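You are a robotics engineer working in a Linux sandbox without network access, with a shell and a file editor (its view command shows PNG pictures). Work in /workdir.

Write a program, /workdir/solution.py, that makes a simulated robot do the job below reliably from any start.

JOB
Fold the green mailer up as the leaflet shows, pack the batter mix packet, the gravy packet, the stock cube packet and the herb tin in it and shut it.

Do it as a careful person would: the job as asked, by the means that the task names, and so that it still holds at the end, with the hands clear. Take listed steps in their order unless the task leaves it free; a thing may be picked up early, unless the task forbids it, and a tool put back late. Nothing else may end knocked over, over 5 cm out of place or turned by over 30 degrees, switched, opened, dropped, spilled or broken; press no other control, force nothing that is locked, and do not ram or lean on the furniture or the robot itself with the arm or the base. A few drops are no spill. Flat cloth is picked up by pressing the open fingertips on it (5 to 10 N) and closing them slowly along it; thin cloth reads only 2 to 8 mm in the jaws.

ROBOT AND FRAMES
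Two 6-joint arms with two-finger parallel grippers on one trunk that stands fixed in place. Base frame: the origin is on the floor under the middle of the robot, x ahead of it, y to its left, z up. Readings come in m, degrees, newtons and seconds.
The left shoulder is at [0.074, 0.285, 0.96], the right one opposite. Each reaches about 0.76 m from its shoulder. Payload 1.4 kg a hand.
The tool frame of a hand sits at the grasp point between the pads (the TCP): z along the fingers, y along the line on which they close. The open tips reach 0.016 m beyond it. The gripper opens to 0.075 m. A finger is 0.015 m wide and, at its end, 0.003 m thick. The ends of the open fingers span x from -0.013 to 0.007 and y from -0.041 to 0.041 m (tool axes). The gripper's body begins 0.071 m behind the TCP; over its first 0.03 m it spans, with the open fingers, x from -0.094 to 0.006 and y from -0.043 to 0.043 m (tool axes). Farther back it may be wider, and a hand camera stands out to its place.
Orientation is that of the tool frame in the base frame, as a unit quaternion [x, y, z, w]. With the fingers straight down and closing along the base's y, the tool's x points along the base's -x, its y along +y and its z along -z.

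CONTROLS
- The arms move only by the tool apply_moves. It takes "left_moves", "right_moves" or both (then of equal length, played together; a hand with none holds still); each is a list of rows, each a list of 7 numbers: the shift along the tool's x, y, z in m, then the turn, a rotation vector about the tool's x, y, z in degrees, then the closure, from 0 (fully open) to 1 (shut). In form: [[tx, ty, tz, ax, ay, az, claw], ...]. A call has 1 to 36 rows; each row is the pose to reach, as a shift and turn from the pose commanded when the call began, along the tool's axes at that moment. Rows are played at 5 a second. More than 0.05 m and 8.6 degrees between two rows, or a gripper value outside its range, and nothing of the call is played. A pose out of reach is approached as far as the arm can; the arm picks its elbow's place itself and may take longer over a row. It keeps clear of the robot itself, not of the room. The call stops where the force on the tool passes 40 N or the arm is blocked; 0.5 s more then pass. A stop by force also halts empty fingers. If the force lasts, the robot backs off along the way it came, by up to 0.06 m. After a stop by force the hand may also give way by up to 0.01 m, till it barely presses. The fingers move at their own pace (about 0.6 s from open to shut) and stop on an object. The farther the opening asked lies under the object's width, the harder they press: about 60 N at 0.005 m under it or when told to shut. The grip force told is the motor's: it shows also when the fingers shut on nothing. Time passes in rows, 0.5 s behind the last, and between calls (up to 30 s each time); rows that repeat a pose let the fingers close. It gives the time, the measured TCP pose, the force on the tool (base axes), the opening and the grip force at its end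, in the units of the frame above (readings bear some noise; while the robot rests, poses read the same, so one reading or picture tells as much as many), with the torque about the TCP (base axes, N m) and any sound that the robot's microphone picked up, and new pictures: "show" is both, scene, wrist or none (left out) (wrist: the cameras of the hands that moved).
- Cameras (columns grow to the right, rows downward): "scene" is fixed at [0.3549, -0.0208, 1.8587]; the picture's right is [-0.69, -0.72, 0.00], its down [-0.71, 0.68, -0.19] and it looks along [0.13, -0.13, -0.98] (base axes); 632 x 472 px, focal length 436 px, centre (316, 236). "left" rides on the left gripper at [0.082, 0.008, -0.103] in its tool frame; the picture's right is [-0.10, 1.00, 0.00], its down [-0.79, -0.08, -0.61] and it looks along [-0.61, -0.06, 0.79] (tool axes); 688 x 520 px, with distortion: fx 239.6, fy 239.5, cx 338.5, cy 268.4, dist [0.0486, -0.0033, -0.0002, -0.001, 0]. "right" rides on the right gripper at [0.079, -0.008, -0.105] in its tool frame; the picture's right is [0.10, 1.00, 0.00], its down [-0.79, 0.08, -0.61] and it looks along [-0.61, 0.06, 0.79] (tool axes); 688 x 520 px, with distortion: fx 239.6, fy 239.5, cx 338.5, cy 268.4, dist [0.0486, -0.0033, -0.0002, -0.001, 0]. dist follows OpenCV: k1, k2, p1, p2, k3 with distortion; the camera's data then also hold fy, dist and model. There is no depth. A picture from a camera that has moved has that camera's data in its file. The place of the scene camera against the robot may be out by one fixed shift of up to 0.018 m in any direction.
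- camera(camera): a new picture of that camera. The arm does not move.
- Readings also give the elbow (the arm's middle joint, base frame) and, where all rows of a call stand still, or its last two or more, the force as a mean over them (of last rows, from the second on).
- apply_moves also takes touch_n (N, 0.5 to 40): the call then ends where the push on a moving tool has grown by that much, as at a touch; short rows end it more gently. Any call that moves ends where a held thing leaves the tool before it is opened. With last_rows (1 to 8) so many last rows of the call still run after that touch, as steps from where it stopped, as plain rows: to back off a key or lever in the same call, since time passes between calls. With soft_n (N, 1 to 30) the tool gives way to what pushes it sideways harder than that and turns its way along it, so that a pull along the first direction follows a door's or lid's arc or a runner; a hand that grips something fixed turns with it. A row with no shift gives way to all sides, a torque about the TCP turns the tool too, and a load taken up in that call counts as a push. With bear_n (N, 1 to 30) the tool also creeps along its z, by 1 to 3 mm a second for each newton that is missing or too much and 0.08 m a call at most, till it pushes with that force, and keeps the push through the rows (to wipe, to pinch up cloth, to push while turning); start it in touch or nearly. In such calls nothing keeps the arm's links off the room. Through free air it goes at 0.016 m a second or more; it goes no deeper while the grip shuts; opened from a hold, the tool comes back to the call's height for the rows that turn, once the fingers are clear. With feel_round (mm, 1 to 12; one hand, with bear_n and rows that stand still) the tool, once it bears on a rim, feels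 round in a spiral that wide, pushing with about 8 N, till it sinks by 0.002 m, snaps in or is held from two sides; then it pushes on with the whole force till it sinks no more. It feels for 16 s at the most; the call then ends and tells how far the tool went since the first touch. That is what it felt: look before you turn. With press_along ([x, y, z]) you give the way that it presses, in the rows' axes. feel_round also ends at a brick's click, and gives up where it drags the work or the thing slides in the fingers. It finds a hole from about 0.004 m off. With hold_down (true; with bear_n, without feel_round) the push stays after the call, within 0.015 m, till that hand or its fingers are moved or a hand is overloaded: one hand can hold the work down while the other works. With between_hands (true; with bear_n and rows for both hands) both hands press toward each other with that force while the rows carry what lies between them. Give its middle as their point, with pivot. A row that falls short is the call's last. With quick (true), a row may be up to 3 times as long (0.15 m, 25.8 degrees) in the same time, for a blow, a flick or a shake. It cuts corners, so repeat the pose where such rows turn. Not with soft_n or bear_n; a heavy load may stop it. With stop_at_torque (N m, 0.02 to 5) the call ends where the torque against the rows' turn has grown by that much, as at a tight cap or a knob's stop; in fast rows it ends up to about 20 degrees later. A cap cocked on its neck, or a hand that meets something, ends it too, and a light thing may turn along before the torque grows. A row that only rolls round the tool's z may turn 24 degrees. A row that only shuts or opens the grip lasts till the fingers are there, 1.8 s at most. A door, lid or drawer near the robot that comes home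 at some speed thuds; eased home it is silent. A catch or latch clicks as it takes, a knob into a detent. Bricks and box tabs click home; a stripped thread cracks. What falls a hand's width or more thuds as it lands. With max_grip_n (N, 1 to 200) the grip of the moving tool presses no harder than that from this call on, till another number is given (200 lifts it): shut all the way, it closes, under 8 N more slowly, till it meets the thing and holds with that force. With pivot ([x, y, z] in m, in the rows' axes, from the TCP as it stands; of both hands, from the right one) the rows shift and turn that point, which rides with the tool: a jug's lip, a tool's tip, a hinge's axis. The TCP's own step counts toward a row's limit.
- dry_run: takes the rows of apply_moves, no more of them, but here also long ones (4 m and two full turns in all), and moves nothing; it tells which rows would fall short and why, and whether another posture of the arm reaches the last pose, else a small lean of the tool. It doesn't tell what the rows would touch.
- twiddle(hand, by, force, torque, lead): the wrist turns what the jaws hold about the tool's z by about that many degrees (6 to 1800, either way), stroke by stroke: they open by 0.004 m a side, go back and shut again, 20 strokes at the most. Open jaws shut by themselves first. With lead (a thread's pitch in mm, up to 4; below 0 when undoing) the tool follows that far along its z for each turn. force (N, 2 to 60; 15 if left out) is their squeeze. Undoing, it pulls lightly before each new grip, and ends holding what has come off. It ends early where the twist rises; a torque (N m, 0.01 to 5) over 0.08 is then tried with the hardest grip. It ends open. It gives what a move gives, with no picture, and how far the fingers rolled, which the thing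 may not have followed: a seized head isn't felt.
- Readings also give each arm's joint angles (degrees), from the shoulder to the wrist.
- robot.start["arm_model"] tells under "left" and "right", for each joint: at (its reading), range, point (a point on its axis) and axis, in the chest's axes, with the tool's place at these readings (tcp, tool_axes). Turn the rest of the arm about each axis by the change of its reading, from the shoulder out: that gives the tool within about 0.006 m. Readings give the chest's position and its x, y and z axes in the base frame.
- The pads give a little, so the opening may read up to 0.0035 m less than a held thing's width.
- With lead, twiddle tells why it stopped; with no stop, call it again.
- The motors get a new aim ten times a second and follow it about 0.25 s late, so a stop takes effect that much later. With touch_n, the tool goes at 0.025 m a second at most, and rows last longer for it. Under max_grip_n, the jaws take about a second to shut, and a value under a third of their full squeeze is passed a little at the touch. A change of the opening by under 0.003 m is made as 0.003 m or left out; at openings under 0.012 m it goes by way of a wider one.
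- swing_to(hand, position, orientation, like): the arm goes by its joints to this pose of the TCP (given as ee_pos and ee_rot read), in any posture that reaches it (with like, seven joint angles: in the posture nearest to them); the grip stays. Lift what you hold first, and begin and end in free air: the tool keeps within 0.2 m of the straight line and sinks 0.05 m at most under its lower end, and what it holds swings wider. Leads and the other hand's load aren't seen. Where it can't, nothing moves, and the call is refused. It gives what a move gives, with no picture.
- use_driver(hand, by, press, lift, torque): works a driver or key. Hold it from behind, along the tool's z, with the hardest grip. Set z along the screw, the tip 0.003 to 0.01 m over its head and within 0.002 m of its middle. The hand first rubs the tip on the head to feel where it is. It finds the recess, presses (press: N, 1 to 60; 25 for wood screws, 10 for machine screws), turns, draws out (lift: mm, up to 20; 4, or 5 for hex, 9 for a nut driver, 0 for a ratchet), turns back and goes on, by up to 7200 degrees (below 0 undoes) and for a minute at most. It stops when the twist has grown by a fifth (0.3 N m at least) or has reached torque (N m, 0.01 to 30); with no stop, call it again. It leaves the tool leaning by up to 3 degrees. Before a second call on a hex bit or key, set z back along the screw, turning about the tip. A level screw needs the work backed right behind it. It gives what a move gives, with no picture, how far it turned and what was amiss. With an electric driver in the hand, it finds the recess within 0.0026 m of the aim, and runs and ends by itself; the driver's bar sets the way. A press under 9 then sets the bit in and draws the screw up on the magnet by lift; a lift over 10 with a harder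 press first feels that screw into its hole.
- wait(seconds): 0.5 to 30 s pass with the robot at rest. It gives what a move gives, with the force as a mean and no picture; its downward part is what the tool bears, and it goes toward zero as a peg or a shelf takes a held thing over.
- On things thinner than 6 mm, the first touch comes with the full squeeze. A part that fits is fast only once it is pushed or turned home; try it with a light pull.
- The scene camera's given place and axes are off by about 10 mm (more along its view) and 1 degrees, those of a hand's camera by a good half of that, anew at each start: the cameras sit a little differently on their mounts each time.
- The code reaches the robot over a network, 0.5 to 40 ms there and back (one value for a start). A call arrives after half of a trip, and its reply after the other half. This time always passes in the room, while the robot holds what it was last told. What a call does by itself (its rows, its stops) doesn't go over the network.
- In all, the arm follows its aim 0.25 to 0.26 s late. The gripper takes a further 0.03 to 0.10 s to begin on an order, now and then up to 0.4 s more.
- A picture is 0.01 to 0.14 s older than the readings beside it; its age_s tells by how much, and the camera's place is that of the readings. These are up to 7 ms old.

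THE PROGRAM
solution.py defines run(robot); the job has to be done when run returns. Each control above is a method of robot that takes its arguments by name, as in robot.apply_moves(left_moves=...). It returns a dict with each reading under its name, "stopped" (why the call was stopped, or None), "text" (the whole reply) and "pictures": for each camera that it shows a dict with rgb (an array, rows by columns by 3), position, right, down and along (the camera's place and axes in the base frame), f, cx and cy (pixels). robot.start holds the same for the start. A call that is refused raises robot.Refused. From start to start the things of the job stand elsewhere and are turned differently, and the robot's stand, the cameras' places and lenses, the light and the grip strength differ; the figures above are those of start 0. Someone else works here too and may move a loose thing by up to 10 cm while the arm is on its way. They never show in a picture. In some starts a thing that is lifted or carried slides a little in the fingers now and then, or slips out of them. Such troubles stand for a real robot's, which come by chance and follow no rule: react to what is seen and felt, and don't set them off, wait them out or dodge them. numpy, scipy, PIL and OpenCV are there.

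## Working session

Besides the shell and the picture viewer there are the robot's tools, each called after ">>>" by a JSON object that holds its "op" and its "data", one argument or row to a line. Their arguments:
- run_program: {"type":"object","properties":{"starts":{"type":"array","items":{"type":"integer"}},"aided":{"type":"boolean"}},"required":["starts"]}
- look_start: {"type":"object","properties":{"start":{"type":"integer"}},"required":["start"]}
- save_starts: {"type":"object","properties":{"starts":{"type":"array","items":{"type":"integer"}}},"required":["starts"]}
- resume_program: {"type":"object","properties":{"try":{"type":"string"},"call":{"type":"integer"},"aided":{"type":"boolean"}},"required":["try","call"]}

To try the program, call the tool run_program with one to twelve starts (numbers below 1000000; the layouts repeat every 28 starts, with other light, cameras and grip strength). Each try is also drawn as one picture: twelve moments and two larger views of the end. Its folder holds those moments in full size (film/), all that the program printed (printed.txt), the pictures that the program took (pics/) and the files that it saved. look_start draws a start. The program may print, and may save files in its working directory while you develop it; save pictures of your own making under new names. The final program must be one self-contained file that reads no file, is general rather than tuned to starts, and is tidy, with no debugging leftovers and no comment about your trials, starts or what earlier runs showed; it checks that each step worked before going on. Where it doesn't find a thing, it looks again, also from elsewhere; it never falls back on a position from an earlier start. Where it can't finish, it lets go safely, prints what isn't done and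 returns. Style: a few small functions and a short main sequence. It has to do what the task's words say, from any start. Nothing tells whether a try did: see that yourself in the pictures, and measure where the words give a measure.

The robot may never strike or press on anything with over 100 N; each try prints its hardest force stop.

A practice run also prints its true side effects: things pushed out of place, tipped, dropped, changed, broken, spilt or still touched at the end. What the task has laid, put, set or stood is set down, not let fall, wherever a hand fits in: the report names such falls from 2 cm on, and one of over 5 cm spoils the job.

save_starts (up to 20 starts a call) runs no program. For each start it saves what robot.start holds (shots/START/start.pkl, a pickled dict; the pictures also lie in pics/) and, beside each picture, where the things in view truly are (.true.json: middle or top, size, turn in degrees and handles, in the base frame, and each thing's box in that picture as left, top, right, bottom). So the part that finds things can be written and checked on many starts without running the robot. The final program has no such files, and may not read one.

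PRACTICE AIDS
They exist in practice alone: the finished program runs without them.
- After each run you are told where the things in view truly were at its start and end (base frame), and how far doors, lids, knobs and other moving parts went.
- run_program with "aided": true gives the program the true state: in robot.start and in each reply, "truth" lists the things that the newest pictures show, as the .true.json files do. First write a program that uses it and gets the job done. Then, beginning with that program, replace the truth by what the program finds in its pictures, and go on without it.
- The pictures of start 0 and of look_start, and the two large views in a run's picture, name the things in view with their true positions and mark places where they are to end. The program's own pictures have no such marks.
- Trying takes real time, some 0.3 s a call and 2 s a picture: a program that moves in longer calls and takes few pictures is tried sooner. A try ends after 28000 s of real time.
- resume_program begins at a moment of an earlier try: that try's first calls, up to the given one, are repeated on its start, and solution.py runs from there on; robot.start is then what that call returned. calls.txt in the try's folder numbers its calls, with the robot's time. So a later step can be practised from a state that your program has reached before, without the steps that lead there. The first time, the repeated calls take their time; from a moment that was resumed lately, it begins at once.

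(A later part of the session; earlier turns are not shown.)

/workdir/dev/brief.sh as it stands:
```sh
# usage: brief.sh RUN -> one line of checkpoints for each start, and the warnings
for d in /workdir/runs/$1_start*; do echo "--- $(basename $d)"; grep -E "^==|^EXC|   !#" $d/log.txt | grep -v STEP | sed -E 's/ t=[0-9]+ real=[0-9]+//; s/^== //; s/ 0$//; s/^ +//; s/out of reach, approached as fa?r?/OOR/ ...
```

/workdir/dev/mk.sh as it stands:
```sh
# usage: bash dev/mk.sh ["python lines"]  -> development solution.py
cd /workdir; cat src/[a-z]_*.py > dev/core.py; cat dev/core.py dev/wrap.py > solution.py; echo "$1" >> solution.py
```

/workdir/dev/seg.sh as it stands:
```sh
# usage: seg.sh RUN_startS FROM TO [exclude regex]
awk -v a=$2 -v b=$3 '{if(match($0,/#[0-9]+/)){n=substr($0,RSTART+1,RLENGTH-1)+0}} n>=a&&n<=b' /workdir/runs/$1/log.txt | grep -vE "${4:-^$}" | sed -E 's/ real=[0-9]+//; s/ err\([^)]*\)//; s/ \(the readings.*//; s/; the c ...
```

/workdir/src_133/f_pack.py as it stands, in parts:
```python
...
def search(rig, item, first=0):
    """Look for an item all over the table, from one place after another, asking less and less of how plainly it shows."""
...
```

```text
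truly, at the start (base frame, m): green mailer middle [0.331, 0.18, 0.741], turned -143.0 degrees; batter mix packet middle [0.404, -0.259, 0.755], turned 94.0 degrees; green mailer inside top [0.333, 0.177, 0.743], turned -143.0 degrees; gravy packet middle [0.478, -0.258, 0.754], turned 89.0 degrees; stock cube packet middle [0.552, -0.256, 0.753], turned 93.0 degrees; herb tin middle [0.626, -0.255, 0.754], turned 88.0 degrees; green mailer right back ear middle [0.281, 0.021, 0.741], turned to 0.0 degrees (shut 90.0, open 0.0); green mailer back wall middle [0.39, 0.1, 0.741], turned to -0.0 degrees (shut 90.0, open 0.0); green mailer right outer wall middle [0.218, 0.096, 0.741], turned to -0.0 degrees (shut 90.0, open 0.0); green mailer right wall top middle [0.189, 0.075, 0.741], turned to -0.0 degrees (shut 90.0, open 0.0); green mailer right lid wing middle [0.351, -0.051, 0.741], turned to 0.0 degrees (shut 90.0, open 0.0); green mailer lid middle [0.448, 0.022, 0.741], turned to 0.0 degrees (shut 90.0, open 0.0); green mailer right inner wall middle [0.16, 0.054, 0.741], turned to -0.0 degrees (shut 90.0, open 0.0); green mailer front wall middle [0.272, 0.259, 0.741], turned to 0.0 degrees (shut 90.0, open 0.0); green mailer left back ear middle [0.498, 0.182, 0.741], turned to 0.0 degrees (shut 90.0, open 0.0); green mailer left outer wall middle [0.444, 0.264, 0.741], turned to 0.0 degrees (shut 90.0, open 0.0)
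truly, at the end (base frame, m): green mailer middle [0.38, 0.068, 0.741], turned -89.0 degrees; batter mix packet middle [0.363, 0.098, 0.754], turned -93.0 degrees; green mailer inside top [0.384, 0.068, 0.743], turned -89.0 degrees; gravy packet middle [0.414, 0.03, 0.753], turned -91.0 degrees; stock cube packet middle [0.418, 0.113, 0.752], turned 90.0 degrees; herb tin middle [0.353, 0.003, 0.753], turned 89.0 degrees; green mailer left lid wing middle [0.448, 0.191, 0.873], turned to -3.4 degrees (shut 90.0, open 0.0); green mailer left wall top middle [0.378, 0.173, 0.807], turned to 82.8 degrees (shut 90.0, open 0.0); green mailer right lid wing middle [0.451, -0.052, 0.873], turned to 0.9 degrees (shut 90.0, open 0.0); green mailer right wall top middle [0.383, -0.037, 0.807], turned to 82.4 degrees (shut 90.0, open 0.0); green mailer left outer wall middle [0.378, 0.177, 0.774], turned to 89.6 degrees (shut 90.0, open 0.0); green mailer left inner wall middle [0.378, 0.17, 0.775], turned to 96.5 degrees (shut 90.0, open 0.0); green mailer left front ear middle [0.341, 0.172, 0.773], turned to 89.6 degrees (shut 90.0, open 0.0); green mailer right outer wall middle [0.383, -0.04, 0.774], turned to 89.6 degrees (shut 90.0, open 0.0); green mailer left back ear middle [0.415, 0.174, 0.773], turned to 89.6 degrees (shut 90.0, open 0.0); green mailer right inner wall middle [0.383, -0.033, 0.775], turned to 96.9 degrees (shut 90.0, open 0.0)
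truly, parts that move: green mailer right back ear turns from 90 (shut) to 0 (open) degrees: 0 at the start, -41.5 to 152.8 on the way, 89.6 at the end; green mailer back wall turns from 90 (shut) to 0 (open) degrees: -0 at the start, -0 to 152 on the way, 89.5 at the end; green mailer right outer wall turns from 90 (shut) to 0 (open) degrees: -0 at the start, -0 to 90.4 on the way, 89.6 at the end; green mailer right wall top turns from 90 (shut) to 0 (open) degrees: -0 at the start, -0.1 to 92.4 on the way, 82.4 at the end; green mailer right lid wing turns from 90 (shut) to 0 (open) degrees: 0 at the start, 0 to 0.9 on the way, 0.9 at the end; green mailer lid turns from 90 (shut) to 0 (open) degrees: 0 at the start, -5.8 to 11.9 on the way, -0.8 at the end; green mailer right inner wall turns from 90 (shut) to 0 (open) degrees: -0 at the start, -0.1 to 97.6 on the way, 96.9 at the end; green mailer front wall turns from 90 (shut) to 0 (open) degrees: 0 at the start, 0 to 153.8 on the way, 89.2 at the end
Stopped in pack_item: the jaws missed the stock cube packet
Stopped in pack_item: the herb tin didn't get to its place
Stopped in pack_item: the herb tin isn't where it was seen
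Stopped in pack_item: the herb tin isn't where it was seen
Stopped in pack_item: the herb tin isn't where it was seen
Stopped in pack_item: the herb tin isn't where it was seen
Gave up (pack item didn't work). Not done: pack the packets and the tin; fold the lid's wings; fold the tuck flap and shut the lid

start 129: the program ran to its end; ended at 1240 s after 909 calls; force stops 0; side effects: none; picture: runs/134_start129/film.png
truly, at the start (base frame, m): green mailer middle [0.301, 0.131, 0.741], turned -76.0 degrees; batter mix packet middle [0.6, -0.206, 0.755], turned -87.0 degrees; green mailer inside top [0.304, 0.132, 0.743], turned -76.0 degrees; gravy packet middle [0.526, -0.206, 0.754], turned -92.0 degrees; stock cube packet middle [0.452, -0.206, 0.753], turned -88.0 degrees; herb tin middle [0.378, -0.206, 0.754], turned -93.0 degrees; green mailer back wall middle [0.397, 0.155, 0.741], turned to -0.0 degrees (shut 90.0, open 0.0); green mailer right inner wall middle [0.352, -0.075, 0.741], turned to 0.0 degrees (shut 90.0, open 0.0); green mailer front wall middle [0.205, 0.107, 0.741], turned to 0.0 degrees (shut 90.0, open 0.0); green mailer right outer wall middle [0.335, -0.005, 0.741], turned to 0.0 degrees (shut 90.0, open 0.0); small steel tray middle [0.492, -0.206, 0.746], turned -90.0 degrees; green mailer right back ear middle [0.428, 0.024, 0.741], turned to 0.0 degrees (shut 90.0, open 0.0); green mailer right front ear middle [0.238, -0.023, 0.741], turned to -0.0 degrees (shut 90.0, open 0.0); green mailer right wall top middle [0.343, -0.04, 0.741], turned to 0.0 degrees (shut 90.0, open 0.0); green mailer left outer wall middle [0.266, 0.268, 0.741], turned to 0.0 degrees (shut 90.0, open 0.0); green mailer left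 back ear middle [0.363, 0.286, 0.741], turned to 0.0 degrees (shut 90.0, open 0.0)
truly, at the end (base frame, m): green mailer left wall top middle [0.383, 0.301, 0.807], turned to 81.0 degrees (shut 90.0, open 0.0); green mailer left lid wing middle [0.383, 0.294, 0.78], turned to 89.1 degrees (shut 90.0, open 0.0); green mailer left outer wall middle [0.383, 0.305, 0.774], turned to 89.6 degrees (shut 90.0, open 0.0); green mailer left inner wall middle [0.383, 0.298, 0.776], turned to 98.3 degrees (shut 90.0, open 0.0); green mailer right wall top middle [0.393, 0.091, 0.807], turned to 85.1 degrees (shut 90.0, open 0.0); green mailer right outer wall middle [0.394, 0.088, 0.774], turned to 89.6 degrees (shut 90.0, open 0.0); green mailer right lid wing middle [0.393, 0.099, 0.78], turned to 89.1 degrees (shut 90.0, open 0.0); green mailer right inner wall middle [0.393, 0.095, 0.775], turned to 94.3 degrees (shut 90.0, open 0.0); green mailer lid middle [0.388, 0.196, 0.804], turned to 90.9 degrees (shut 90.0, open 0.0); green mailer front wall middle [0.321, 0.193, 0.774], turned to 89.2 degrees (shut 90.0, open 0.0); green mailer tuck flap middle [0.324, 0.193, 0.773], turned to 88.8 degrees (shut 90.0, open 0.0); green mailer back wall middle [0.454, 0.2, 0.774], turned to 91.2 degrees (shut 90.0, open 0.0); small steel tray middle [0.492, -0.206, 0.746], turned -90.0 degrees
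truly, parts that move: green mailer back wall turns from 90 (shut) to 0 (open) degrees: -0 at the start, -0 to 151.1 on the way, 91.2 at the end; green mailer right inner wall turns from 90 (shut) to 0 (open) degrees: 0 at the start, 0 to 97.6 on the way, 94.3 at the end; green mailer front wall turns from 90 (shut) to 0 (open) degrees: 0 at the start, 0 to 154.1 on the way, 89.2 at the end; green mailer right outer wall turns from 90 (shut) to 0 (open) degrees: 0 at the start, 0 to 90.4 on the way, 89.6 at the end; green mailer right back ear turns from 90 (shut) to 0 (open) degrees: 0 at the start, -38 to 154.5 on the way, 89.7 at the end; green mailer right front ear turns from 90 (shut) to 0 (open) degrees: -0 at the start, -54.9 to 158.1 on the way, 89.6 at the end; green mailer right wall top turns from 90 (shut) to 0 (open) degrees: 0 at the start, 0 to 98.8 on the way, 85.1 at the end; green mailer left outer wall turns from 90 (shut) to 0 (open) degrees: 0 at the start, 0 to 90.4 on the way, 89.6 at the end
The mailer is folded, packed and shut.

start 130: the program ran to its end; ended at 1400 s after 1024 calls; force stops 0; side effects: none; picture: runs/134_start130/film.png
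truly, at the start (base frame, m): green mailer middle [0.372, 0.208, 0.741], turned -85.0 degrees; batter mix packet middle [0.574, -0.131, 0.755], turned -86.0 degrees; green mailer inside top [0.376, 0.209, 0.743], turned -85.0 degrees; gravy packet middle [0.5, -0.132, 0.754], turned -91.0 degrees; stock cube packet middle [0.426, -0.133, 0.753], turned -87.0 degrees; herb tin middle [0.352, -0.133, 0.754], turned -92.0 degrees; green mailer front wall middle [0.274, 0.2, 0.741], turned to 0.0 degrees (shut 90.0, open 0.0); green mailer right front ear middle [0.287, 0.065, 0.741], turned to -0.0 degrees (shut 90.0, open 0.0); green mailer right outer wall middle [0.385, 0.068, 0.741], turned to 0.0 degrees (shut 90.0, open 0.0); green mailer right wall top middle [0.388, 0.032, 0.741], turned to 0.0 degrees (shut 90.0, open 0.0); green mailer right inner wall middle [0.391, -0.003, 0.741], turned to 0.0 degrees (shut 90.0, open 0.0); green mailer right back ear middle [0.481, 0.083, 0.741], turned to 0.0 degrees (shut 90.0, open 0.0); green mailer back wall middle [0.471, 0.217, 0.741], turned to -0.0 degrees (shut 90.0, open 0.0); pot stand frame middle [0.455, -0.665, 0.749], turned -90.0 degrees; green mailer left front ear middle [0.263, 0.334, 0.741], turned to -0.0 degrees (shut 90.0, open 0.0); green mailer left outer wall middle [0.359, 0.349, 0.741], turned to 0.0 degrees (shut 90.0, open 0.0)
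truly, at the end (base frame, m): green mailer middle [0.375, 0.175, 0.741], turned -92.0 degrees; green mailer left wall top middle [0.38, 0.28, 0.807], turned to 80.9 degrees (shut 90.0, open 0.0); green mailer left lid wing middle [0.379, 0.273, 0.78], turned to 89.1 degrees (shut 90.0, open 0.0); green mailer left outer wall middle [0.38, 0.284, 0.774], turned to 89.6 degrees (shut 90.0, open 0.0); green mailer left inner wall middle [0.379, 0.277, 0.776], turned to 98.4 degrees (shut 90.0, open 0.0); green mailer right wall top middle [0.371, 0.07, 0.807], turned to 80.8 degrees (shut 90.0, open 0.0); green mailer right outer wall middle [0.371, 0.067, 0.774], turned to 89.6 degrees (shut 90.0, open 0.0); green mailer right inner wall middle [0.371, 0.074, 0.776], turned to 98.5 degrees (shut 90.0, open 0.0); green mailer right lid wing middle [0.371, 0.078, 0.78], turned to 89.2 degrees (shut 90.0, open 0.0); green mailer lid middle [0.376, 0.175, 0.804], turned to 90.9 degrees (shut 90.0, open 0.0); green mailer front wall middle [0.308, 0.178, 0.774], turned to 89.2 degrees (shut 90.0, open 0.0); green mailer tuck flap middle [0.311, 0.178, 0.773], turned to 88.8 degrees (shut 90.0, open 0.0); small steel tray middle [0.466, -0.132, 0.746], turned -89.0 degrees; green mailer back wall middle [0.441, 0.173, 0.774], turned to 91.2 degrees (shut 90.0, open 0.0)
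truly, parts that move: green mailer front wall turns from 90 (shut) to 0 (open) degrees: 0 at the start, 0 to 154.9 on the way, 89.2 at the end; green mailer right front ear turns from 90 (shut) to 0 (open) degrees: -0 at the start, -57.8 to 157.4 on the way, 89.6 at the end; green mailer right outer wall turns from 90 (shut) to 0 (open) degrees: 0 at the start, 0 to 90.4 on the way, 89.6 at the end; green mailer right wall top turns from 90 (shut) to 0 (open) degrees: 0 at the start, 0 to 89.2 on the way, 80.8 at the end; green mailer right inner wall turns from 90 (shut) to 0 (open) degrees: 0 at the start, 0 to 100 on the way, 98.5 at the end; green mailer right back ear turns from 90 (shut) to 0 (open) degrees: 0 at the start, -40.1 to 154.3 on the way, 90 at the end; green mailer back wall turns from 90 (shut) to 0 (open) degrees: -0 at the start, -0 to 151.7 on the way, 91.2 at the end; green mailer left front ear turns from 90 (shut) to 0 (open) degrees: -0 at the start, -57.8 to 155.4 on the way, 89.6 at the end
The mailer is folded, packed and shut.

start 131: the program ran to its end; ended at 645 s after 473 calls; force stops 0; side effects: none; picture: runs/134_start131/film.png
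truly, at the start (base frame, m): green mailer middle [0.291, 0.134, 0.741], turned -63.0 degrees; batter mix packet middle [0.263, -0.238, 0.755], turned 90.0 degrees; green mailer inside top [0.295, 0.136, 0.743], turned -63.0 degrees; gravy packet middle [0.337, -0.242, 0.754], turned 85.0 degrees; stock cube packet middle [0.411, -0.245, 0.753], turned 89.0 degrees; herb tin middle [0.485, -0.249, 0.754], turned 84.0 degrees; green mailer right front ear middle [0.265, -0.031, 0.741], turned to -0.0 degrees (shut 90.0, open 0.0); green mailer right outer wall middle [0.355, 0.008, 0.741], turned to 0.0 degrees (shut 90.0, open 0.0); green mailer front wall middle [0.203, 0.089, 0.741], turned to 0.0 degrees (shut 90.0, open 0.0); green mailer right wall top middle [0.371, -0.024, 0.741], turned to 0.0 degrees (shut 90.0, open 0.0); small steel tray middle [0.371, -0.243, 0.746], turned 87.0 degrees; green mailer right inner wall middle [0.388, -0.055, 0.741], turned to 0.0 degrees (shut 90.0, open 0.0); green mailer right back ear middle [0.439, 0.058, 0.741], turned to 0.0 degrees (shut 90.0, open 0.0); green mailer back wall middle [0.379, 0.179, 0.741], turned to -0.0 degrees (shut 90.0, open 0.0); green mailer left front ear middle [0.143, 0.21, 0.741], turned to -0.0 degrees (shut 90.0, open 0.0); green mailer left outer wall middle [0.227, 0.26, 0.741], turned to 0.0 degrees (shut 90.0, open 0.0)
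truly, at the end (base frame, m): green mailer middle [0.387, 0.197, 0.741], turned -85.0 degrees; batter mix packet middle [0.263, -0.238, 0.755], turned 90.0 degrees; green mailer inside top [0.391, 0.197, 0.743], turned -85.0 degrees; gravy packet middle [0.337, -0.242, 0.754], turned 85.0 degrees; stock cube packet middle [0.411, -0.245, 0.753], turned 89.0 degrees; green mailer right inner wall middle [0.403, 0.01, 0.809], turned to 1.3 degrees (shut 90.0, open 0.0); green mailer left front ear middle [0.339, 0.306, 0.773], turned to 73.4 degrees (shut 90.0, open 0.0); green mailer left lid wing middle [0.428, 0.32, 0.872], turned to 22.4 degrees (shut 90.0, open 0.0); green mailer right wall top middle [0.401, 0.036, 0.785], turned to 1.3 degrees (shut 90.0, open 0.0); green mailer front wall middle [0.32, 0.191, 0.774], turned to 89.4 degrees (shut 90.0, open 0.0); green mailer right lid wing middle [0.454, 0.081, 0.872], turned to 10.8 degrees (shut 90.0, open 0.0); green mailer left back ear middle [0.413, 0.303, 0.772], turned to 92.4 degrees (shut 90.0, open 0.0); green mailer lid middle [0.447, 0.202, 0.871], turned to 1.0 degrees (shut 90.0, open 0.0); green mailer left outer wall middle [0.374, 0.337, 0.742], turned to 0.4 degrees (shut 90.0, open 0.0); green mailer right outer wall middle [0.398, 0.064, 0.762], turned to 39.6 degrees (shut 90.0, open 0.0); green mailer right front ear middle [0.359, 0.09, 0.773], turned to 91.2 degrees (shut 90.0, open 0.0)
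truly, parts that move: green mailer right front ear turns from 90 (shut) to 0 (open) degrees: -0 at the start, -56.4 to 154.3 on the way, 91.2 at the end; green mailer right outer wall turns from 90 (shut) to 0 (open) degrees: 0 at the start, 0 to 81.4 on the way, 39.6 at the end; green mailer front wall turns from 90 (shut) to 0 (open) degrees: 0 at the start, 0 to 155.8 on the way, 89.4 at the end; green mailer right wall top turns from 90 (shut) to 0 (open) degrees: 0 at the start, -0.4 to 10.7 on the way, 1.3 at the end; green mailer right inner wall turns from 90 (shut) to 0 (open) degrees: 0 at the start, -0.3 to 9.8 on the way, 1.3 at the end; green mailer right back ear turns from 90 (shut) to 0 (open) degrees: 0 at the start, -67 to 160.6 on the way, 92.7 at the end; green mailer back wall turns from 90 (shut) to 0 (open) degrees: -0 at the start, -0 to 159.6 on the way, 91.9 at the end; green mailer left front ear turns from 90 (shut) to 0 (open) degrees: -0 at the start, -61.1 to 159.4 on the way, 73.4 at the end
Gave up (set back didn't work). Not done: fold the side walls; pack the packets and the tin; fold the lid's wings; fold the tuck flap and shut the lid
```

```bash
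cd /workdir; ls runs/134_start128; ls runs/134_start128/pics | grep png | tail -62 | tr '\n' ' '; tail -5 runs/134_start128/calls.txt | cut -c1-200; grep -n -iE "left the tool|thud" runs/134_start128/calls.txt | cut -c1-200
```

```text
calls.txt
film
film.png
pics
printed.txt
solution.py
628_scene.png 629_left.png 630_right.png 632_right.png 634_right.png 637_left.png 652_scene.png 653_left.png 654_right.png 656_right.png 658_right.png 660_right.png 675_scene.png 676_left.png 677_right.png 679_right.png 681_right.png 695_right.png 710_scene.png 711_left.png 712_right.png 714_right.png 716_right.png 717_scene.png 719_right.png 721_right.png 735_right.png 736_scene.png 737_left.png 738_right.png 753_scene.png 754_left.png 755_right.png 757_right.png 759_right.png 760_scene.png 762_right.png 764_right.png 782_right.png 799_scene.png 800_left.png 801_right.png 803_right.png 805_right.png 808_scene.png 809_left.png 810_right.png 812_right.png 814_right.png 817_scene.png 818_left.png 819_right.png 821_right.png 823_right.png 826_scene.png 827_left.png 828_right.png 830_right.png 832_right.png 835_scene.png 836_left.png 837_right.png 789 1052.1 s apply_moves
790 1054.2 s apply_moves
791 1054.2 s camera
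792 1054.3 s camera
793 1054.3 s camera
```

View /workdir/runs/134_start128/film.png

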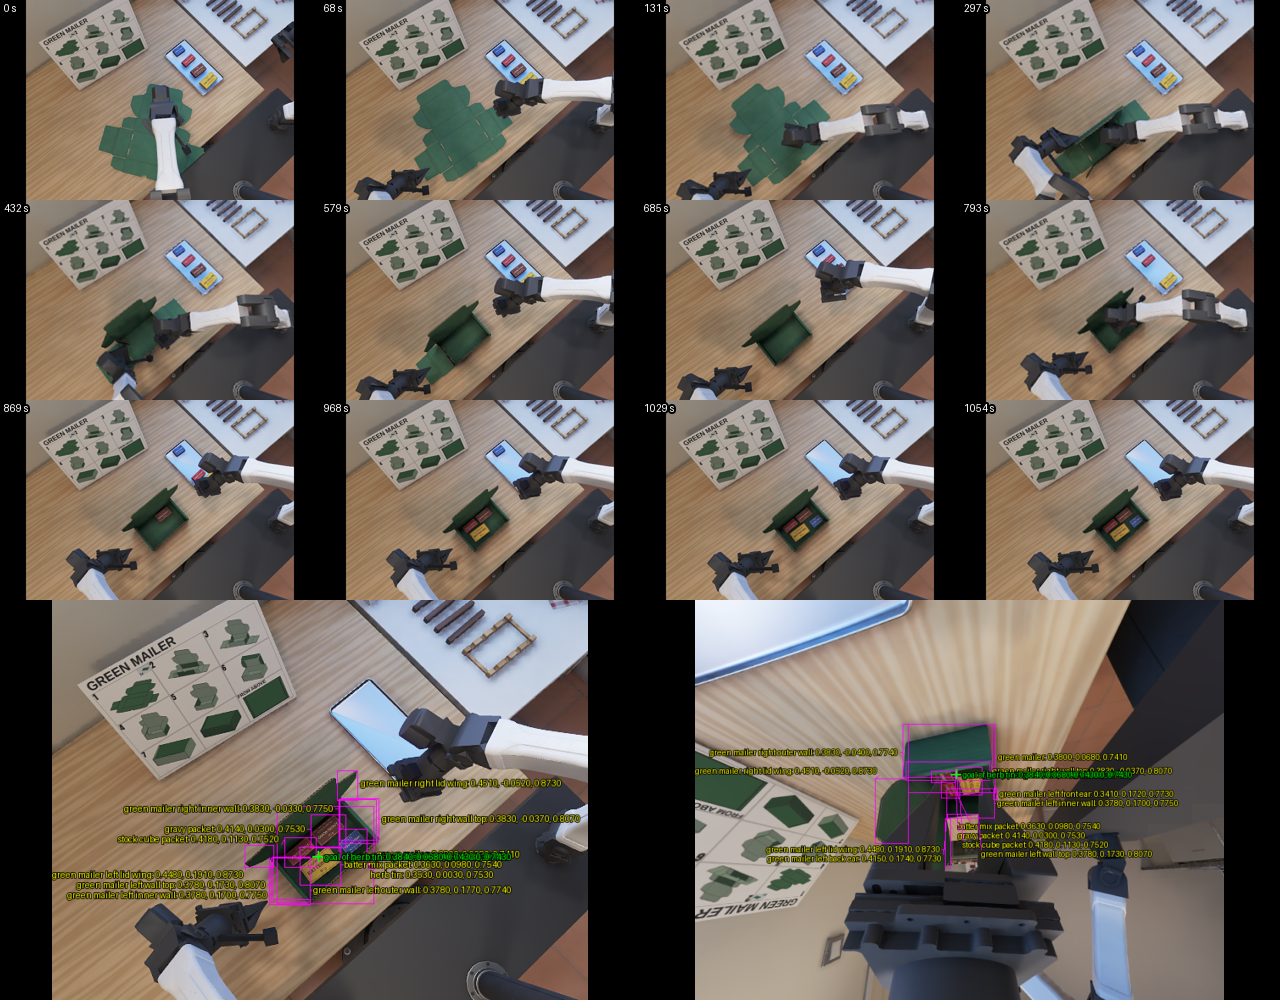

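```bash
cd /workdir/runs/134_start128/pics; python3 -c "
import cv2,numpy as np
ims=[cv2.imread(f'{n}_right.png') for n in (764,782,803,805)]
cv2.imwrite('/tmp/m.png',np.vstack([np.hstack(ims[:2]),np.hstack(ims[2:])]))"; sed -n 730,758p ../calls.txt | cut -c1-200
```

```text
730 991.0 s apply_moves
731 992.4 s apply_moves
732 993.3 s apply_moves
733 994.2 s apply_moves
734 997.0 s apply_moves
735 998.5 s apply_moves
736 1002.3 s apply_moves
737 1004.0 s apply_moves
738 1004.1 s camera
739 1005.2 s apply_moves
740 1006.4 s apply_moves
741 1007.4 s apply_moves
742 1008.3 s apply_moves
743 1009.2 s apply_moves
744 1010.2 s apply_moves
745 1011.1 s apply_moves
746 1012.0 s apply_moves
747 1012.9 s apply_moves
748 1013.7 s apply_moves
749 1014.8 s apply_moves
750 1016.1 s apply_moves
751 1017.3 s apply_moves
752 1018.0 s swing_to
753 1020.0 s apply_moves
754 1020.7 s swing_to
755 1020.8 s camera
756 1020.8 s camera
757 1020.8 s camera
758 1023.3 s apply_moves
```

View /tmp/m.png

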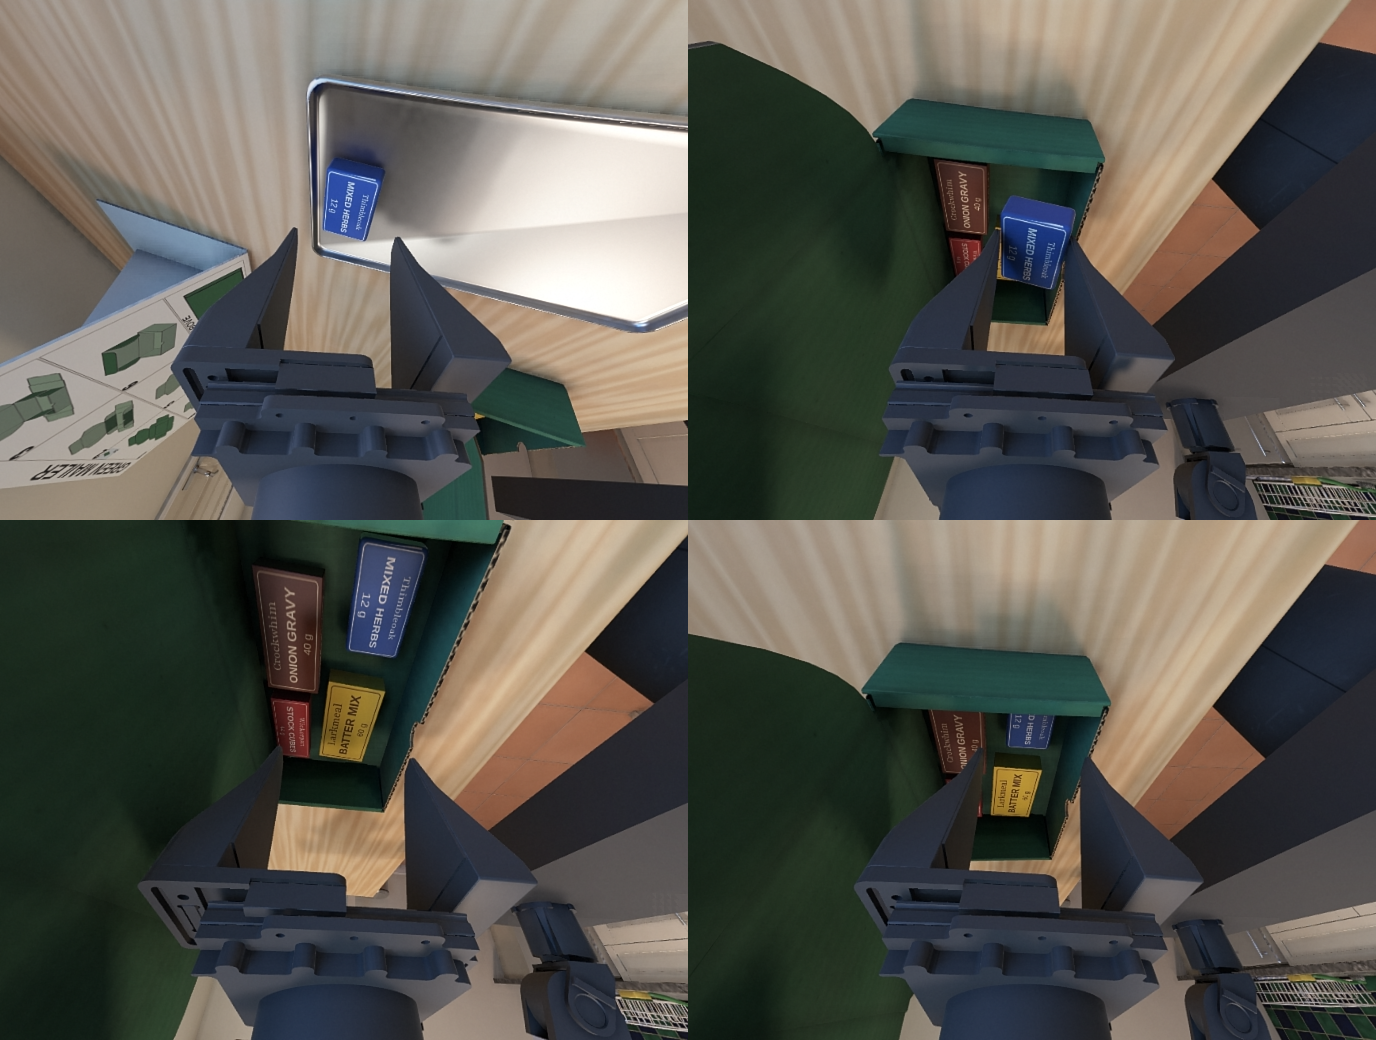

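```bash
cd /workdir; bash dev/mk.sh "STOP=r'^fold_side left|^(?!slide|lift_front|pack).* 4\$'"
```

```text
(no output)
```

>>> {"op": "run_program", "data": {
  "starts": [131],
  "aided": true
}}

```text
start 131: the program ran to its end; ended at 621 s after 451 calls; force stops 0; side effects: kit box front is still touched; picture: runs/135_start131/film.png
truly, at the start (base frame, m): green mailer middle [0.291, 0.134, 0.741], turned -63.0 degrees; batter mix packet middle [0.263, -0.238, 0.755], turned 90.0 degrees; green mailer inside top [0.295, 0.136, 0.743], turned -63.0 degrees; gravy packet middle [0.337, -0.242, 0.754], turned 85.0 degrees; stock cube packet middle [0.411, -0.245, 0.753], turned 89.0 degrees; herb tin middle [0.485, -0.249, 0.754], turned 84.0 degrees; green mailer right front ear middle [0.265, -0.031, 0.741], turned to -0.0 degrees (shut 90.0, open 0.0); green mailer right outer wall middle [0.355, 0.008, 0.741], turned to 0.0 degrees (shut 90.0, open 0.0); green mailer front wall middle [0.203, 0.089, 0.741], turned to 0.0 degrees (shut 90.0, open 0.0); green mailer right wall top middle [0.371, -0.024, 0.741], turned to 0.0 degrees (shut 90.0, open 0.0); small steel tray middle [0.371, -0.243, 0.746], turned 87.0 degrees; green mailer right inner wall middle [0.388, -0.055, 0.741], turned to 0.0 degrees (shut 90.0, open 0.0); green mailer right back ear middle [0.439, 0.058, 0.741], turned to 0.0 degrees (shut 90.0, open 0.0); green mailer back wall middle [0.379, 0.179, 0.741], turned to -0.0 degrees (shut 90.0, open 0.0); green mailer left front ear middle [0.143, 0.21, 0.741], turned to -0.0 degrees (shut 90.0, open 0.0); green mailer left outer wall middle [0.227, 0.26, 0.741], turned to 0.0 degrees (shut 90.0, open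 0.0)
truly, at the end (base frame, m): green mailer middle [0.384, 0.195, 0.742], turned -85.0 degrees; batter mix packet middle [0.263, -0.238, 0.755], turned 90.0 degrees; green mailer inside top [0.388, 0.195, 0.743], turned -85.0 degrees; gravy packet middle [0.337, -0.242, 0.754], turned 85.0 degrees; stock cube packet middle [0.411, -0.245, 0.753], turned 89.0 degrees; green mailer front wall middle [0.318, 0.189, 0.774], turned to 88.9 degrees (shut 90.0, open 0.0); green mailer left front ear middle [0.338, 0.302, 0.773], turned to 79.6 degrees (shut 90.0, open 0.0); green mailer right inner wall middle [0.399, 0.008, 0.809], turned to 1.3 degrees (shut 90.0, open 0.0); green mailer left outer wall middle [0.373, 0.335, 0.742], turned to 0.0 degrees (shut 90.0, open 0.0); green mailer left back ear middle [0.419, 0.302, 0.778], turned to 91.0 degrees (shut 90.0, open 0.0); green mailer right wall top middle [0.397, 0.034, 0.786], turned to 1.3 degrees (shut 90.0, open 0.0); green mailer left wall top middle [0.37, 0.371, 0.742], turned to 0.0 degrees (shut 90.0, open 0.0); green mailer back wall middle [0.457, 0.2, 0.774], turned to 78.6 degrees (shut 90.0, open 0.0); green mailer right lid wing middle [0.482, 0.081, 0.871], turned to 9.6 degrees (shut 90.0, open 0.0); green mailer right front ear middle [0.356, 0.088, 0.773], turned to 92.3 degrees (shut 90.0, open 0.0); green mailer right outer wall middle [0.395, 0.062, 0.762], turned to 39.9 degrees (shut 90.0, open 0.0)
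truly, parts that move: green mailer right front ear turns from 90 (shut) to 0 (open) degrees: -0 at the start, -56.1 to 155.9 on the way, 92.3 at the end; green mailer right outer wall turns from 90 (shut) to 0 (open) degrees: 0 at the start, 0 to 82 on the way, 39.9 at the end; green mailer front wall turns from 90 (shut) to 0 (open) degrees: 0 at the start, 0 to 156 on the way, 88.9 at the end; green mailer right wall top turns from 90 (shut) to 0 (open) degrees: 0 at the start, 0 to 11.2 on the way, 1.3 at the end; green mailer right inner wall turns from 90 (shut) to 0 (open) degrees: 0 at the start, 0 to 10.3 on the way, 1.3 at the end; green mailer right back ear turns from 90 (shut) to 0 (open) degrees: 0 at the start, -61.7 to 160 on the way, 92.6 at the end; green mailer back wall turns from 90 (shut) to 0 (open) degrees: -0 at the start, -0 to 158 on the way, 78.6 at the end; green mailer left front ear turns from 90 (shut) to 0 (open) degrees: -0 at the start, -61.5 to 158.6 on the way, 79.6 at the end
== #451 set_back right 4 t=621 real=1112
```

```bash
cd /workdir; bash dev/brief.sh 135
```

```text
--- 135_start131
#18 slide_blank|#45 raise_front|#45 lift_front_edge|#45 lift_lid|#45 pinch_up_wing|!#117 GAP 5|!#145 GAP 2|#159 raise_back|#220 fold_flaps R|#270 fold_flaps R 1|#299 fold_flaps L|!#321 GAP 5|!#322 GAP 4|!#323 GAP 3|!#324 GAP 3|!#337 GAP -1|!#338 GAP -1|!#339 GAP -1|#349 fold_side R|#349 fold_flaps R|#378 crease_side R|#405 set_back R|#417 set_back R 1|#428 set_back R 2|#440 set_back R 3|#451 set_back R 4|
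```

```bash
cd /workdir; bash dev/seg.sh 135_start131 159 451 'GAP|bear_down' | cut -c1-140
```

```text
#159 LOOK slr 0.81 at(383 186 -91) F~89/89 LFe~-31/-32 RFe~-30/-29
== #159 STEP fold the back wall t=236
== #159 raise_back 0 t=236
#161 LOOK r 0.93 d(-1 -1 -3)
#169 LOOK l 0.89 d(-2 -1 0)
#176 raise_back l(-84 186 33) e(-6 3 2) F(-5 1 0) g0 B=26 Tk=-1 LW=59 
#186 swing l(-75 57 139) e(3 18 16) F(-3 11 8) g0 M+(4 3 -2 t0) B=92 Lid=14 LW=29 RFe=-27 
#187 swing l(-81 162 98) e(-3 1 0) F(0 1 1) g0 B=58 Lid=2 
#189 withdraw<raise_back r(36 -7 87) e(-2 7 9) F(0 0 0) g46 M+(4 -5 2 t0) B=55 
#191 LOOK r 0.93 d(-9 4 0)
#203 swing l(-77 -4 80) e(1 3 2) F(-1 4 1) g0 B=136 Lid=6 LFe=-27 
#211 raise_back l(-42 20 37) e(-7 0 8) F(-10 2 23) g0 F=83 B=150 Lid=2 LBe=-31 RBe=-31 
#213 raise_back l(-191 103 134) e(-1 0 -4) F(0 0 -1) g0 F=80 LBe=-29 LW=22 RBe=-29 
#220 LOOK slr 0.87 at(377 177 -90) B~92/158 Lid~0/-7 LBe~-32/-29 RBe~-30/-29
== #220 STEP fold the ears in t=311
== #220 fold_flaps right 0 t=311
#222 LOOK l 0.81 d(-1 0 -2)
#224 grip_front l(-82 -71 40) e(-2 1 -1) F(0 0 1) g38 
#225 grip l(-82 -70 40) e(-2 3 -1) F(0 0 2) g2 LFe=-20
#226 grip_front l(-83 -66 40) e(-3 2 -2) F(-1 -1 10) g2 F=88 B=91 
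#228 LOOK r 0.89 d(-3 0 2)
#230 fold_flap r(142 124 23) e(1 -2 -1) F(2 -4 0) g0 
#244 fold_flap r(77 54 20) e(13 6 -4) F(11 -1 0) g0 M+(-11 13 7 t1) LFe=-8 RBe=111 RW=19 
#246 fold_flap r(120 27 21) e(6 4 -3) F(-1 -1 0) g0 M+(4 -4 -3 t0) LFe=-10 RBe=58 RW=9 
#247 fold_flap r(140 8 94) e(-3 4 1) F(-2 2 0) g0 M+(3 -1 -1 t0) 
#248 travel<approach r(178 -128 84) e(1 1 -1) F(-1 1 0) g0 B=83 
#249 LOOK r 0.86 d(6 -14 -1)
#251 fold_flap r(142 -130 23) e(1 -1 -1) F(2 -1 0) g0 
#259 fold_flap r(67 -40 29) e(-1 3 2) F(2 -1 1) g0 RFe=155 
#261 fold_flap r(114 -23 25) e(0 1 -2) F(-1 2 -1) g0 RFe=102 
#262 fold_flap r(142 -25 96) e(0 -1 -4) F(-1 0 0) g0 RFe=89 
#263 withdraw<fold_flaps l(-76 -70 41) e(-3 2 -1) F(-1 0 0) g2 M+(3 -3 -1 t0) 
#265 withdraw<fold_flaps l(-76 -67 115) e(-3 5 -2) F(0 -1 0) g30 LFe=-20 
#270 LOOK slr 0.78 at(382 180 -89) LFe~-20/-20 RFe~92/89 RBe~59/58 RW~1/9
== #270 fold_flaps right 1 t=380
#272 LOOK l 0.81 d(-1 0 -1)
#274 grip_front l(-80 -65 41) e(0 2 -1) F(-1 0 0) g38 
#275 grip l(-80 -65 40) e(0 3 -1) F(0 0 0) g2 M+(-1 4 -1 t0)
#276 grip_front l(-81 -66 40) e(-1 1 -2) F(1 -1 9) g2 
#278 LOOK r 0.89 d(-2 0 2)
#280 fold_flap r(159 53 26) e(0 -1 0) F(1 -2 0) g0 
#288 fold_flap r(65 52 23) e(1 -1 -1) F(2 -2 1) g0 B=78 RBe=160 
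#290 fold_flap r(117 35 26) e(3 9 -2) F(0 0 0) g0 RFe=72 RBe=93 
#291 fold_flap r(141 11 97) e(-2 4 1) F(-2 1 -1) g0 
#299 LOOK slr 0.80 at(385 180 -89) LFe~-20/-20 RFe~89/72 RBe~95/93
== #299 fold_flaps left 0 t=424
#301 LOOK r 0.89 d(1 -1 -1)
#303 grip_front r(69 -67 43) e(-3 0 1) F(0 0 1) g38 
#304 grip r(69 -67 43) e(-3 0 1) F(0 -1 2) g2
#305 grip_front r(70 -71 40) e(-2 -4 -1) F(-1 -1 11) g2 
#307 LOOK l 0.93 d(-2 -2 0)
#309 fold_flap l(-138 132 24) e(1 0 0) F(0 -1 1) g0 
#323 fold_flap l(-68 48 25) e(-1 1 -2) F(-1 -1 0) g0 LBe=158 
#325 fold_flap l(-117 32 30) e(-3 4 -1) F(1 -1 1) g0 LBe=92 
#326 fold_flap l(-135 1 96) e(-1 1 -3) F(1 0 -1) g0 
#328 LOOK l 0.86 d(-2 6 0)
#330 fold_flap l(-144 -123 24) e(1 -2 -1) F(-1 0 1) g0 
#338 fold_flap l(-67 -40 29) e(1 4 3) F(-1 2 0) g0 LFe=158 
#340 fold_flap l(-113 -26 26) e(1 -2 -1) F(0 -1 1) g0 LFe=95 
#341 fold_flap l(-121 -22 105) e(2 2 -1) F(1 -1 0) g0 LFe=91 
#349 LOOK slr 0.88 at(386 179 -89) LFe~90/91 LBe~90/91 RFe~75/72
== #349 STEP fold the side walls t=484
== #349 fold_side right 0 t=484
== #349 fold_flaps right 0 t=484
#351 LOOK l 0.87 d(-3 0 -1)
#353 grip_front l(-81 -67 42) e(-1 2 0) F(-1 0 1) g38 
#354 grip l(-81 -66 42) e(-1 2 1) F(-1 -1 1) g2 M+(-1 6 1 t0) LFe=80
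#355 grip_front l(-82 -66 41) e(-2 1 0) F(0 -2 13) g2 
#357 LOOK r 0.98 d(4 -3 0)
#359 fold_flap r(153 -38 29) e(0 2 1) F(2 -2 1) g0 
#367 fold_flap r(62 -39 28) e(-6 5 2) F(0 1 1) g0 RFe=156 
#369 fold_flap r(112 -23 26) e(-2 2 -1) F(-2 1 -1) g0 RFe=100 
#370 fold_flap r(143 -24 96) e(2 1 -4) F(-1 -1 0) g0 RFe=92 
#378 LOOK slr 0.84 at(390 180 -89) LFe~78/80 RFe~96/92
== #378 crease_side right 0 t=524
#380 LOOK l 0.88 d(-2 -1 -1)
#382 grip_front l(-47 -67 41) e(-2 2 0) F(-1 0 1) g38 
#383 grip l(-47 -66 41) e(-2 2 0) F(1 0 2) g2 M+(0 4 -1 t0)
#384 grip_front l(-48 -66 40) e(-3 1 -1) F(-3 -1 16) g2 
#386 LOOK r 0.97 d(1 -1 1)
#388 crease_side r(262 -33 12) e(0 2 0) F(0 1 2) g0 
#391 tip_up l(-43 -54 86) e(0 -3 1) F(0 -3 1) g2 M+(3 -2 0 t20) 
#393 crease_side r(226 -35 5) e(4 0 -3) F(3 -1 2) g0 M+(-4 -1 1 t19) 
#394 crease_side r(221 -36 24) e(1 -1 -1) F(1 0 -2) g0 l(-46 -80 41) e(-3 -7 -1) F(-2 0 13) g2 M+(0 -6 0 t0) RO=12 RT=7 RI=6 
#401 crease_side r(133 -6 107) e(0 3 0) F(1 0 -1) g30 RO=82 
#402 crease_side r(253 -29 129) e(3 1 -1) F(-1 -1 -1) g0 RT=1 RI=1 
#403 travel<stand_back r(201 -43 145) e(1 -3 -5) F(0 0 -1) g0 RO=40 
#405 LOOK sr 0.74 at(384 181 -88) RO~43/40
== #405 set_back right 0 t=565
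#407 LOOK r 0.97 d(-3 0 2)
#409 set_back r(125 114 122) e(1 2 -1) F(2 -3 0) g0 
#413 set_back r(122 81 127) e(0 -1 -1) F(0 0 0) g0 
#414 set_back r(205 99 143) e(1 5 0) F(-1 3 1) g0 B=88 
#417 LOOK sr 0.72 at(384 181 -88) B~89/88
== #417 set_back right 1 t=579
#419 LOOK r 0.83 d(-1 0 2)
#421 set_back r(116 35 129) e(1 -1 -1) F(1 -3 0) g0 
#424 set_back r(117 47 129) e(0 2 0) F(1 -2 2) g0 
#425 set_back r(195 39 141) e(0 5 -4) F(-1 3 -1) g0 B=80 
#428 LOOK sr 0.75 at(384 180 -88) B~81/80
== #428 set_back right 2 t=593
#430 LOOK r 0.96 d(-1 0 1)
#432 set_back r(125 108 126) e(0 0 3) F(2 -3 0) g0 
#436 set_back r(123 74 129) e(0 1 0) F(-1 1 -1) g0 B=90 RW=11 
#437 set_back r(207 90 142) e(2 5 -2) F(0 3 -1) g0 
#440 LOOK sr 0.69 at(384 180 -88) B~91/90
== #440 set_back right 3 t=607
#442 LOOK r 0.95 d(-1 1 1)
#444 set_back r(115 30 128) e(1 -1 0) F(2 -2 0) g0 
#447 set_back r(118 54 130) e(1 1 0) F(0 -2 1) g0 
#448 set_back r(195 43 143) e(0 3 -3) F(-1 2 0) g0 B=79 
#451 LOOK sr 0.76 at(385 180 -88) B~79/79
== #451 set_back right 4 t=621
```

```bash
cd /workdir; python3 - <<'EOF'
import glob,re
for d in sorted(glob.glob('runs/1[23][0-9]_start*/log.txt')):
    L=open(d).read().split('\n'); out=[]; B=None; W={}
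    cur=None
    for l in L:
        if l.startswith('=='):
            if cur: out.append(f"{cur}->{B}(W{W.get(h,0)})"); cur=None
            m=re.search(r'(set_back|flatten_wing) (\w)\w+ (\d)',l)
            if m: h=m[2].upper(); cur=f"{m[1][:4]}{h}{m[3]}:{B}"
        for m in re.finditer(r' B=(-?\d+)',l): B=m[1]
        for m in re.finditer(r' ([LR])W=(-?\d+)',l): W[m[1]]=m[2]
    if any('set_' in o for o in out): print(d.split('/')[1],' '.join(out))
EOF
```

```text
122_start59 set_R0:77->89(W2) flatL0:89->88(W-4)
122_start63 set_R0:75->89(W0) flatL0:89->88(W-4)
122_start65 set_R0:74->82(W0) set_R1:82->89(W2) flatL0:89->88(W-4)
122_start68 set_R0:71->80(W0) set_R1:80->80(W0) set_R2:80->78(W0)
122_start72 set_R0:73->77(W0) set_R1:77->77(W0) set_R2:77->79(W0)
122_start74 set_R0:79->82(W0) set_R1:82->82(W0) set_R2:82->82(W0)
122_start76 set_R0:78->86(W2) flatL0:86->86(W-4)
123_start109 set_R0:77->89(W0) flatL0:89->86(W-4)
123_start59 set_R0:75->89(W0) flatL0:89->88(W-4)
123_start65 set_R0:75->89(W0) flatL0:89->88(W-4)
123_start66 set_R0:79->88(W0) flatL0:88->88(W-4)
123_start68 set_R0:75->89(W0) flatL0:89->88(W-4)
123_start72 set_R0:76->89(W0) flatL0:89->86(W-4)
123_start85 set_R0:75->88(W0) flatL0:88->87(W-4)
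123_start86 set_R0:75->88(W0) set_R1:88->77(W0) set_R2:77->88(W0)
127_start56 set_R0:80->89(W0) flatL0:89->86(W-4)
127_start61 set_R0:78->88(W0) flatL0:88->88(W-4)
127_start62 set_R0:74->89(W0) flatL0:89->86(W-3)
127_start64 set_R0:75->89(W0) flatL0:89->86(W-4)
127_start66 set_R0:77->89(W0)
127_start67 set_R0:76->89(W0) flatL0:89->88(W-4)
127_start68 set_R0:74->89(W0) flatL0:89->88(W-4)
127_start69 set_R0:79->88(W0) flatL0:88->88(W-4)
127_start70 set_R0:77->89(W0) flatL0:89->88(W-4)
127_start71 set_R0:78->89(W0)
127_start75 set_R0:79->88(W0) flatL0:88->88(W-4)
128_start57 set_R0:78->88(W0) flatL0:88->88(W-4)
128_start58 set_R0:80->90(W-0) flatL0:90->86(W-4)
128_start60 set_R0:77->88(W0) flatL0:88->88(W-4)
128_start61 set_R0:79->88(W1) flatL0:88->88(W-4)
128_start66 set_R0:82->88(W0) flatL0:88->88(W-4)
128_start69 set_R0:79->89(W0) flatL0:89->88(W-4)
128_start71 set_R0:76->90(W0) flatL0:90->86(W-4)
128_start77 set_R0:80->89(W0) flatL0:89->88(W-4)
128_start78 set_R0:79->88(W0) flatL0:88->88(W-4)
128_start79 set_R0:77->88(W0) flatL0:88->86(W-4)
128_start80 set_R0:75->89(W0) flatL0:89->86(W-4)
128_start82 set_R0:76->89(W0) flatL0:89->88(W-4)
131_start60 set_R0:78->89(W0) flatL0:89->86(W-4)
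131_start69 set_R0:78->88(W0) flatL0:88->88(W-4)
131_start77 set_R0:77->89(W-0) flatL0:89->88(W-4)
131_start79 set_R0:76->89(W0) set_R0:82->88(W8) set_R0:73->88(W11) set_R1:88->81(W11) set_R2:81->90(W11) set_R3:90->80(W11)
131_start82 set_R0:75->88(W0) flatL0:88->88(W-4)
131_start84 set_R0:72->87(W0) set_R0:82->87(W0) flatL0:87->87(W-4)
131_start87 set_R0:80->89(W0) flatL0:89->88(W-4)
131_start90 set_R0:77->89(W0)
131_start91 set_R0:73->86(W0) flatL0:86->86(W-4)
131_start92 set_R0:78->89(W0) flatL0:89->88(W-4)
131_start93 set_R0:79->89(W0) flatL0:89->86(W-4)
131_start95 set_R0:72->87(W0) flatL0:87->87(W-3)
132_start100 set_R0:78->88(W0) flatL0:88->88(W-4)
132_start102 set_R0:76->89(W0) flatL0:89->88(W-4)
132_start103 set_R0:82->88(W0) flatL0:88->88(W-4)
132_start60 set_R0:77->88(W0) flatL0:88->86(W-4)
132_start73 set_R0:74->88(W0) flatL0:88->86(W-4)
132_start79 set_R0:76->88(W0) flatL0:88->86(W-4)
132_start81 set_R0:76->88(W0) flatL0:88->88(W-3)
132_start83 set_R0:75->89(W0) flatL0:89->86(W-4)
132_start90 set_R0:79->89(W0) flatL0:89->88(W-4)
132_start96 set_R0:81->89(W0) flatL0:89->88(W-4)
132_start98 set_R0:79->90(W0) flatL0:90->88(W-4)
135_start131 set_R0:78->88(W9) set_R1:88->80(W9) set_R2:80->90(W11) set_R3:90->79(W11)
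```

```bash
cd /workdir; for d in runs/13[12]_start*; do echo -n "$(basename $d) "; awk '/STEP fold the ears/{f=1} f&&/fold_flap r/{n++; if(n==2){print; exit}}' $d/log.txt | cut -c1-130; echo; done | grep fold_flap
```

```text
131_start60 #271 fold_flap r(65 50 24) e(0 1 0) F(2 -3 1) g0 B=78 RBe=158 
131_start69 #248 fold_flap r(77 53 18) e(12 4 -6) F(10 -1 0) g0 M+(-13 12 6 t0) LFe=-24 RBe=111 RW=8 
131_start77 #244 fold_flap r(76 55 20) e(12 6 -4) F(10 0 -1) g0 M+(-11 13 7 t1) LFe=-22 RBe=112 RW=11 
131_start79 #272 fold_flap r(65 50 24) e(0 1 0) F(2 -2 1) g0 B=76 RBe=158 
131_start82 #243 fold_flap r(65 51 23) e(1 1 -1) F(2 -2 1) g0 B=75 RBe=156 
131_start84 #250 fold_flap r(67 50 23) e(3 -1 -2) F(1 -1 1) g0 B=73 RBe=155 
131_start87 #240 fold_flap r(65 49 24) e(0 1 0) F(2 -2 0) g0 B=80 RBe=155 
131_start90 #262 fold_flap r(64 51 25) e(0 2 1) F(1 -2 1) g0 B=77 RBe=158 
131_start91 #264 fold_flap r(67 48 22) e(3 -2 -2) F(2 -2 0) g0 B=75 RBe=157 
131_start92 #242 fold_flap r(65 50 24) e(0 0 0) F(2 -2 1) g0 B=78 RBe=153 
131_start93 #242 fold_flap r(64 48 24) e(0 -1 0) F(2 -1 1) g0 M+(-2 2 1 t0) B=80 RBe=152 
131_start95 #257 fold_flap r(67 52 24) e(3 1 0) F(3 -1 1) g0 B=72 RBe=155 
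132_start100 #267 fold_flap r(66 50 23) e(1 1 -1) F(1 -2 1) g0 B=78 RBe=155 
132_start102 #257 fold_flap r(65 49 24) e(1 -1 0) F(1 -3 2) g0 B=76 RBe=152 
132_start103 #263 fold_flap r(64 47 24) e(-1 -1 0) F(2 -2 1) g0 M+(-1 4 1 t0) B=84 RBe=149 
132_start60 #270 fold_flap r(64 50 24) e(0 0 0) F(2 -1 1) g0 B=77 RBe=157 
132_start73 #254 fold_flap r(66 51 24) e(2 1 0) F(1 -2 2) g0 B=74 RBe=155 
132_start79 #271 fold_flap r(64 51 24) e(0 1 0) F(2 -3 1) g0 B=76 RBe=159 
132_start81 #259 fold_flap r(68 52 21) e(3 2 -3) F(3 -1 1) g0 B=76 RBe=161 
132_start83 #240 fold_flap r(75 54 19) e(11 4 -5) F(10 -1 0) g0 M+(-15 12 7 t1) B=92 RBe=110 RW=7 
132_start90 #277 fold_flap r(64 49 24) e(0 0 0) F(2 -3 0) g0 B=79 LFe=-24 RBe=153 
132_start96 #245 fold_flap r(64 48 24) e(0 -1 0) F(3 -3 1) g0 B=81 RBe=158 
132_start98 #263 fold_flap r(66 49 23) e(2 0 -1) F(3 -3 1) g0 B=79 RBe=155 
```

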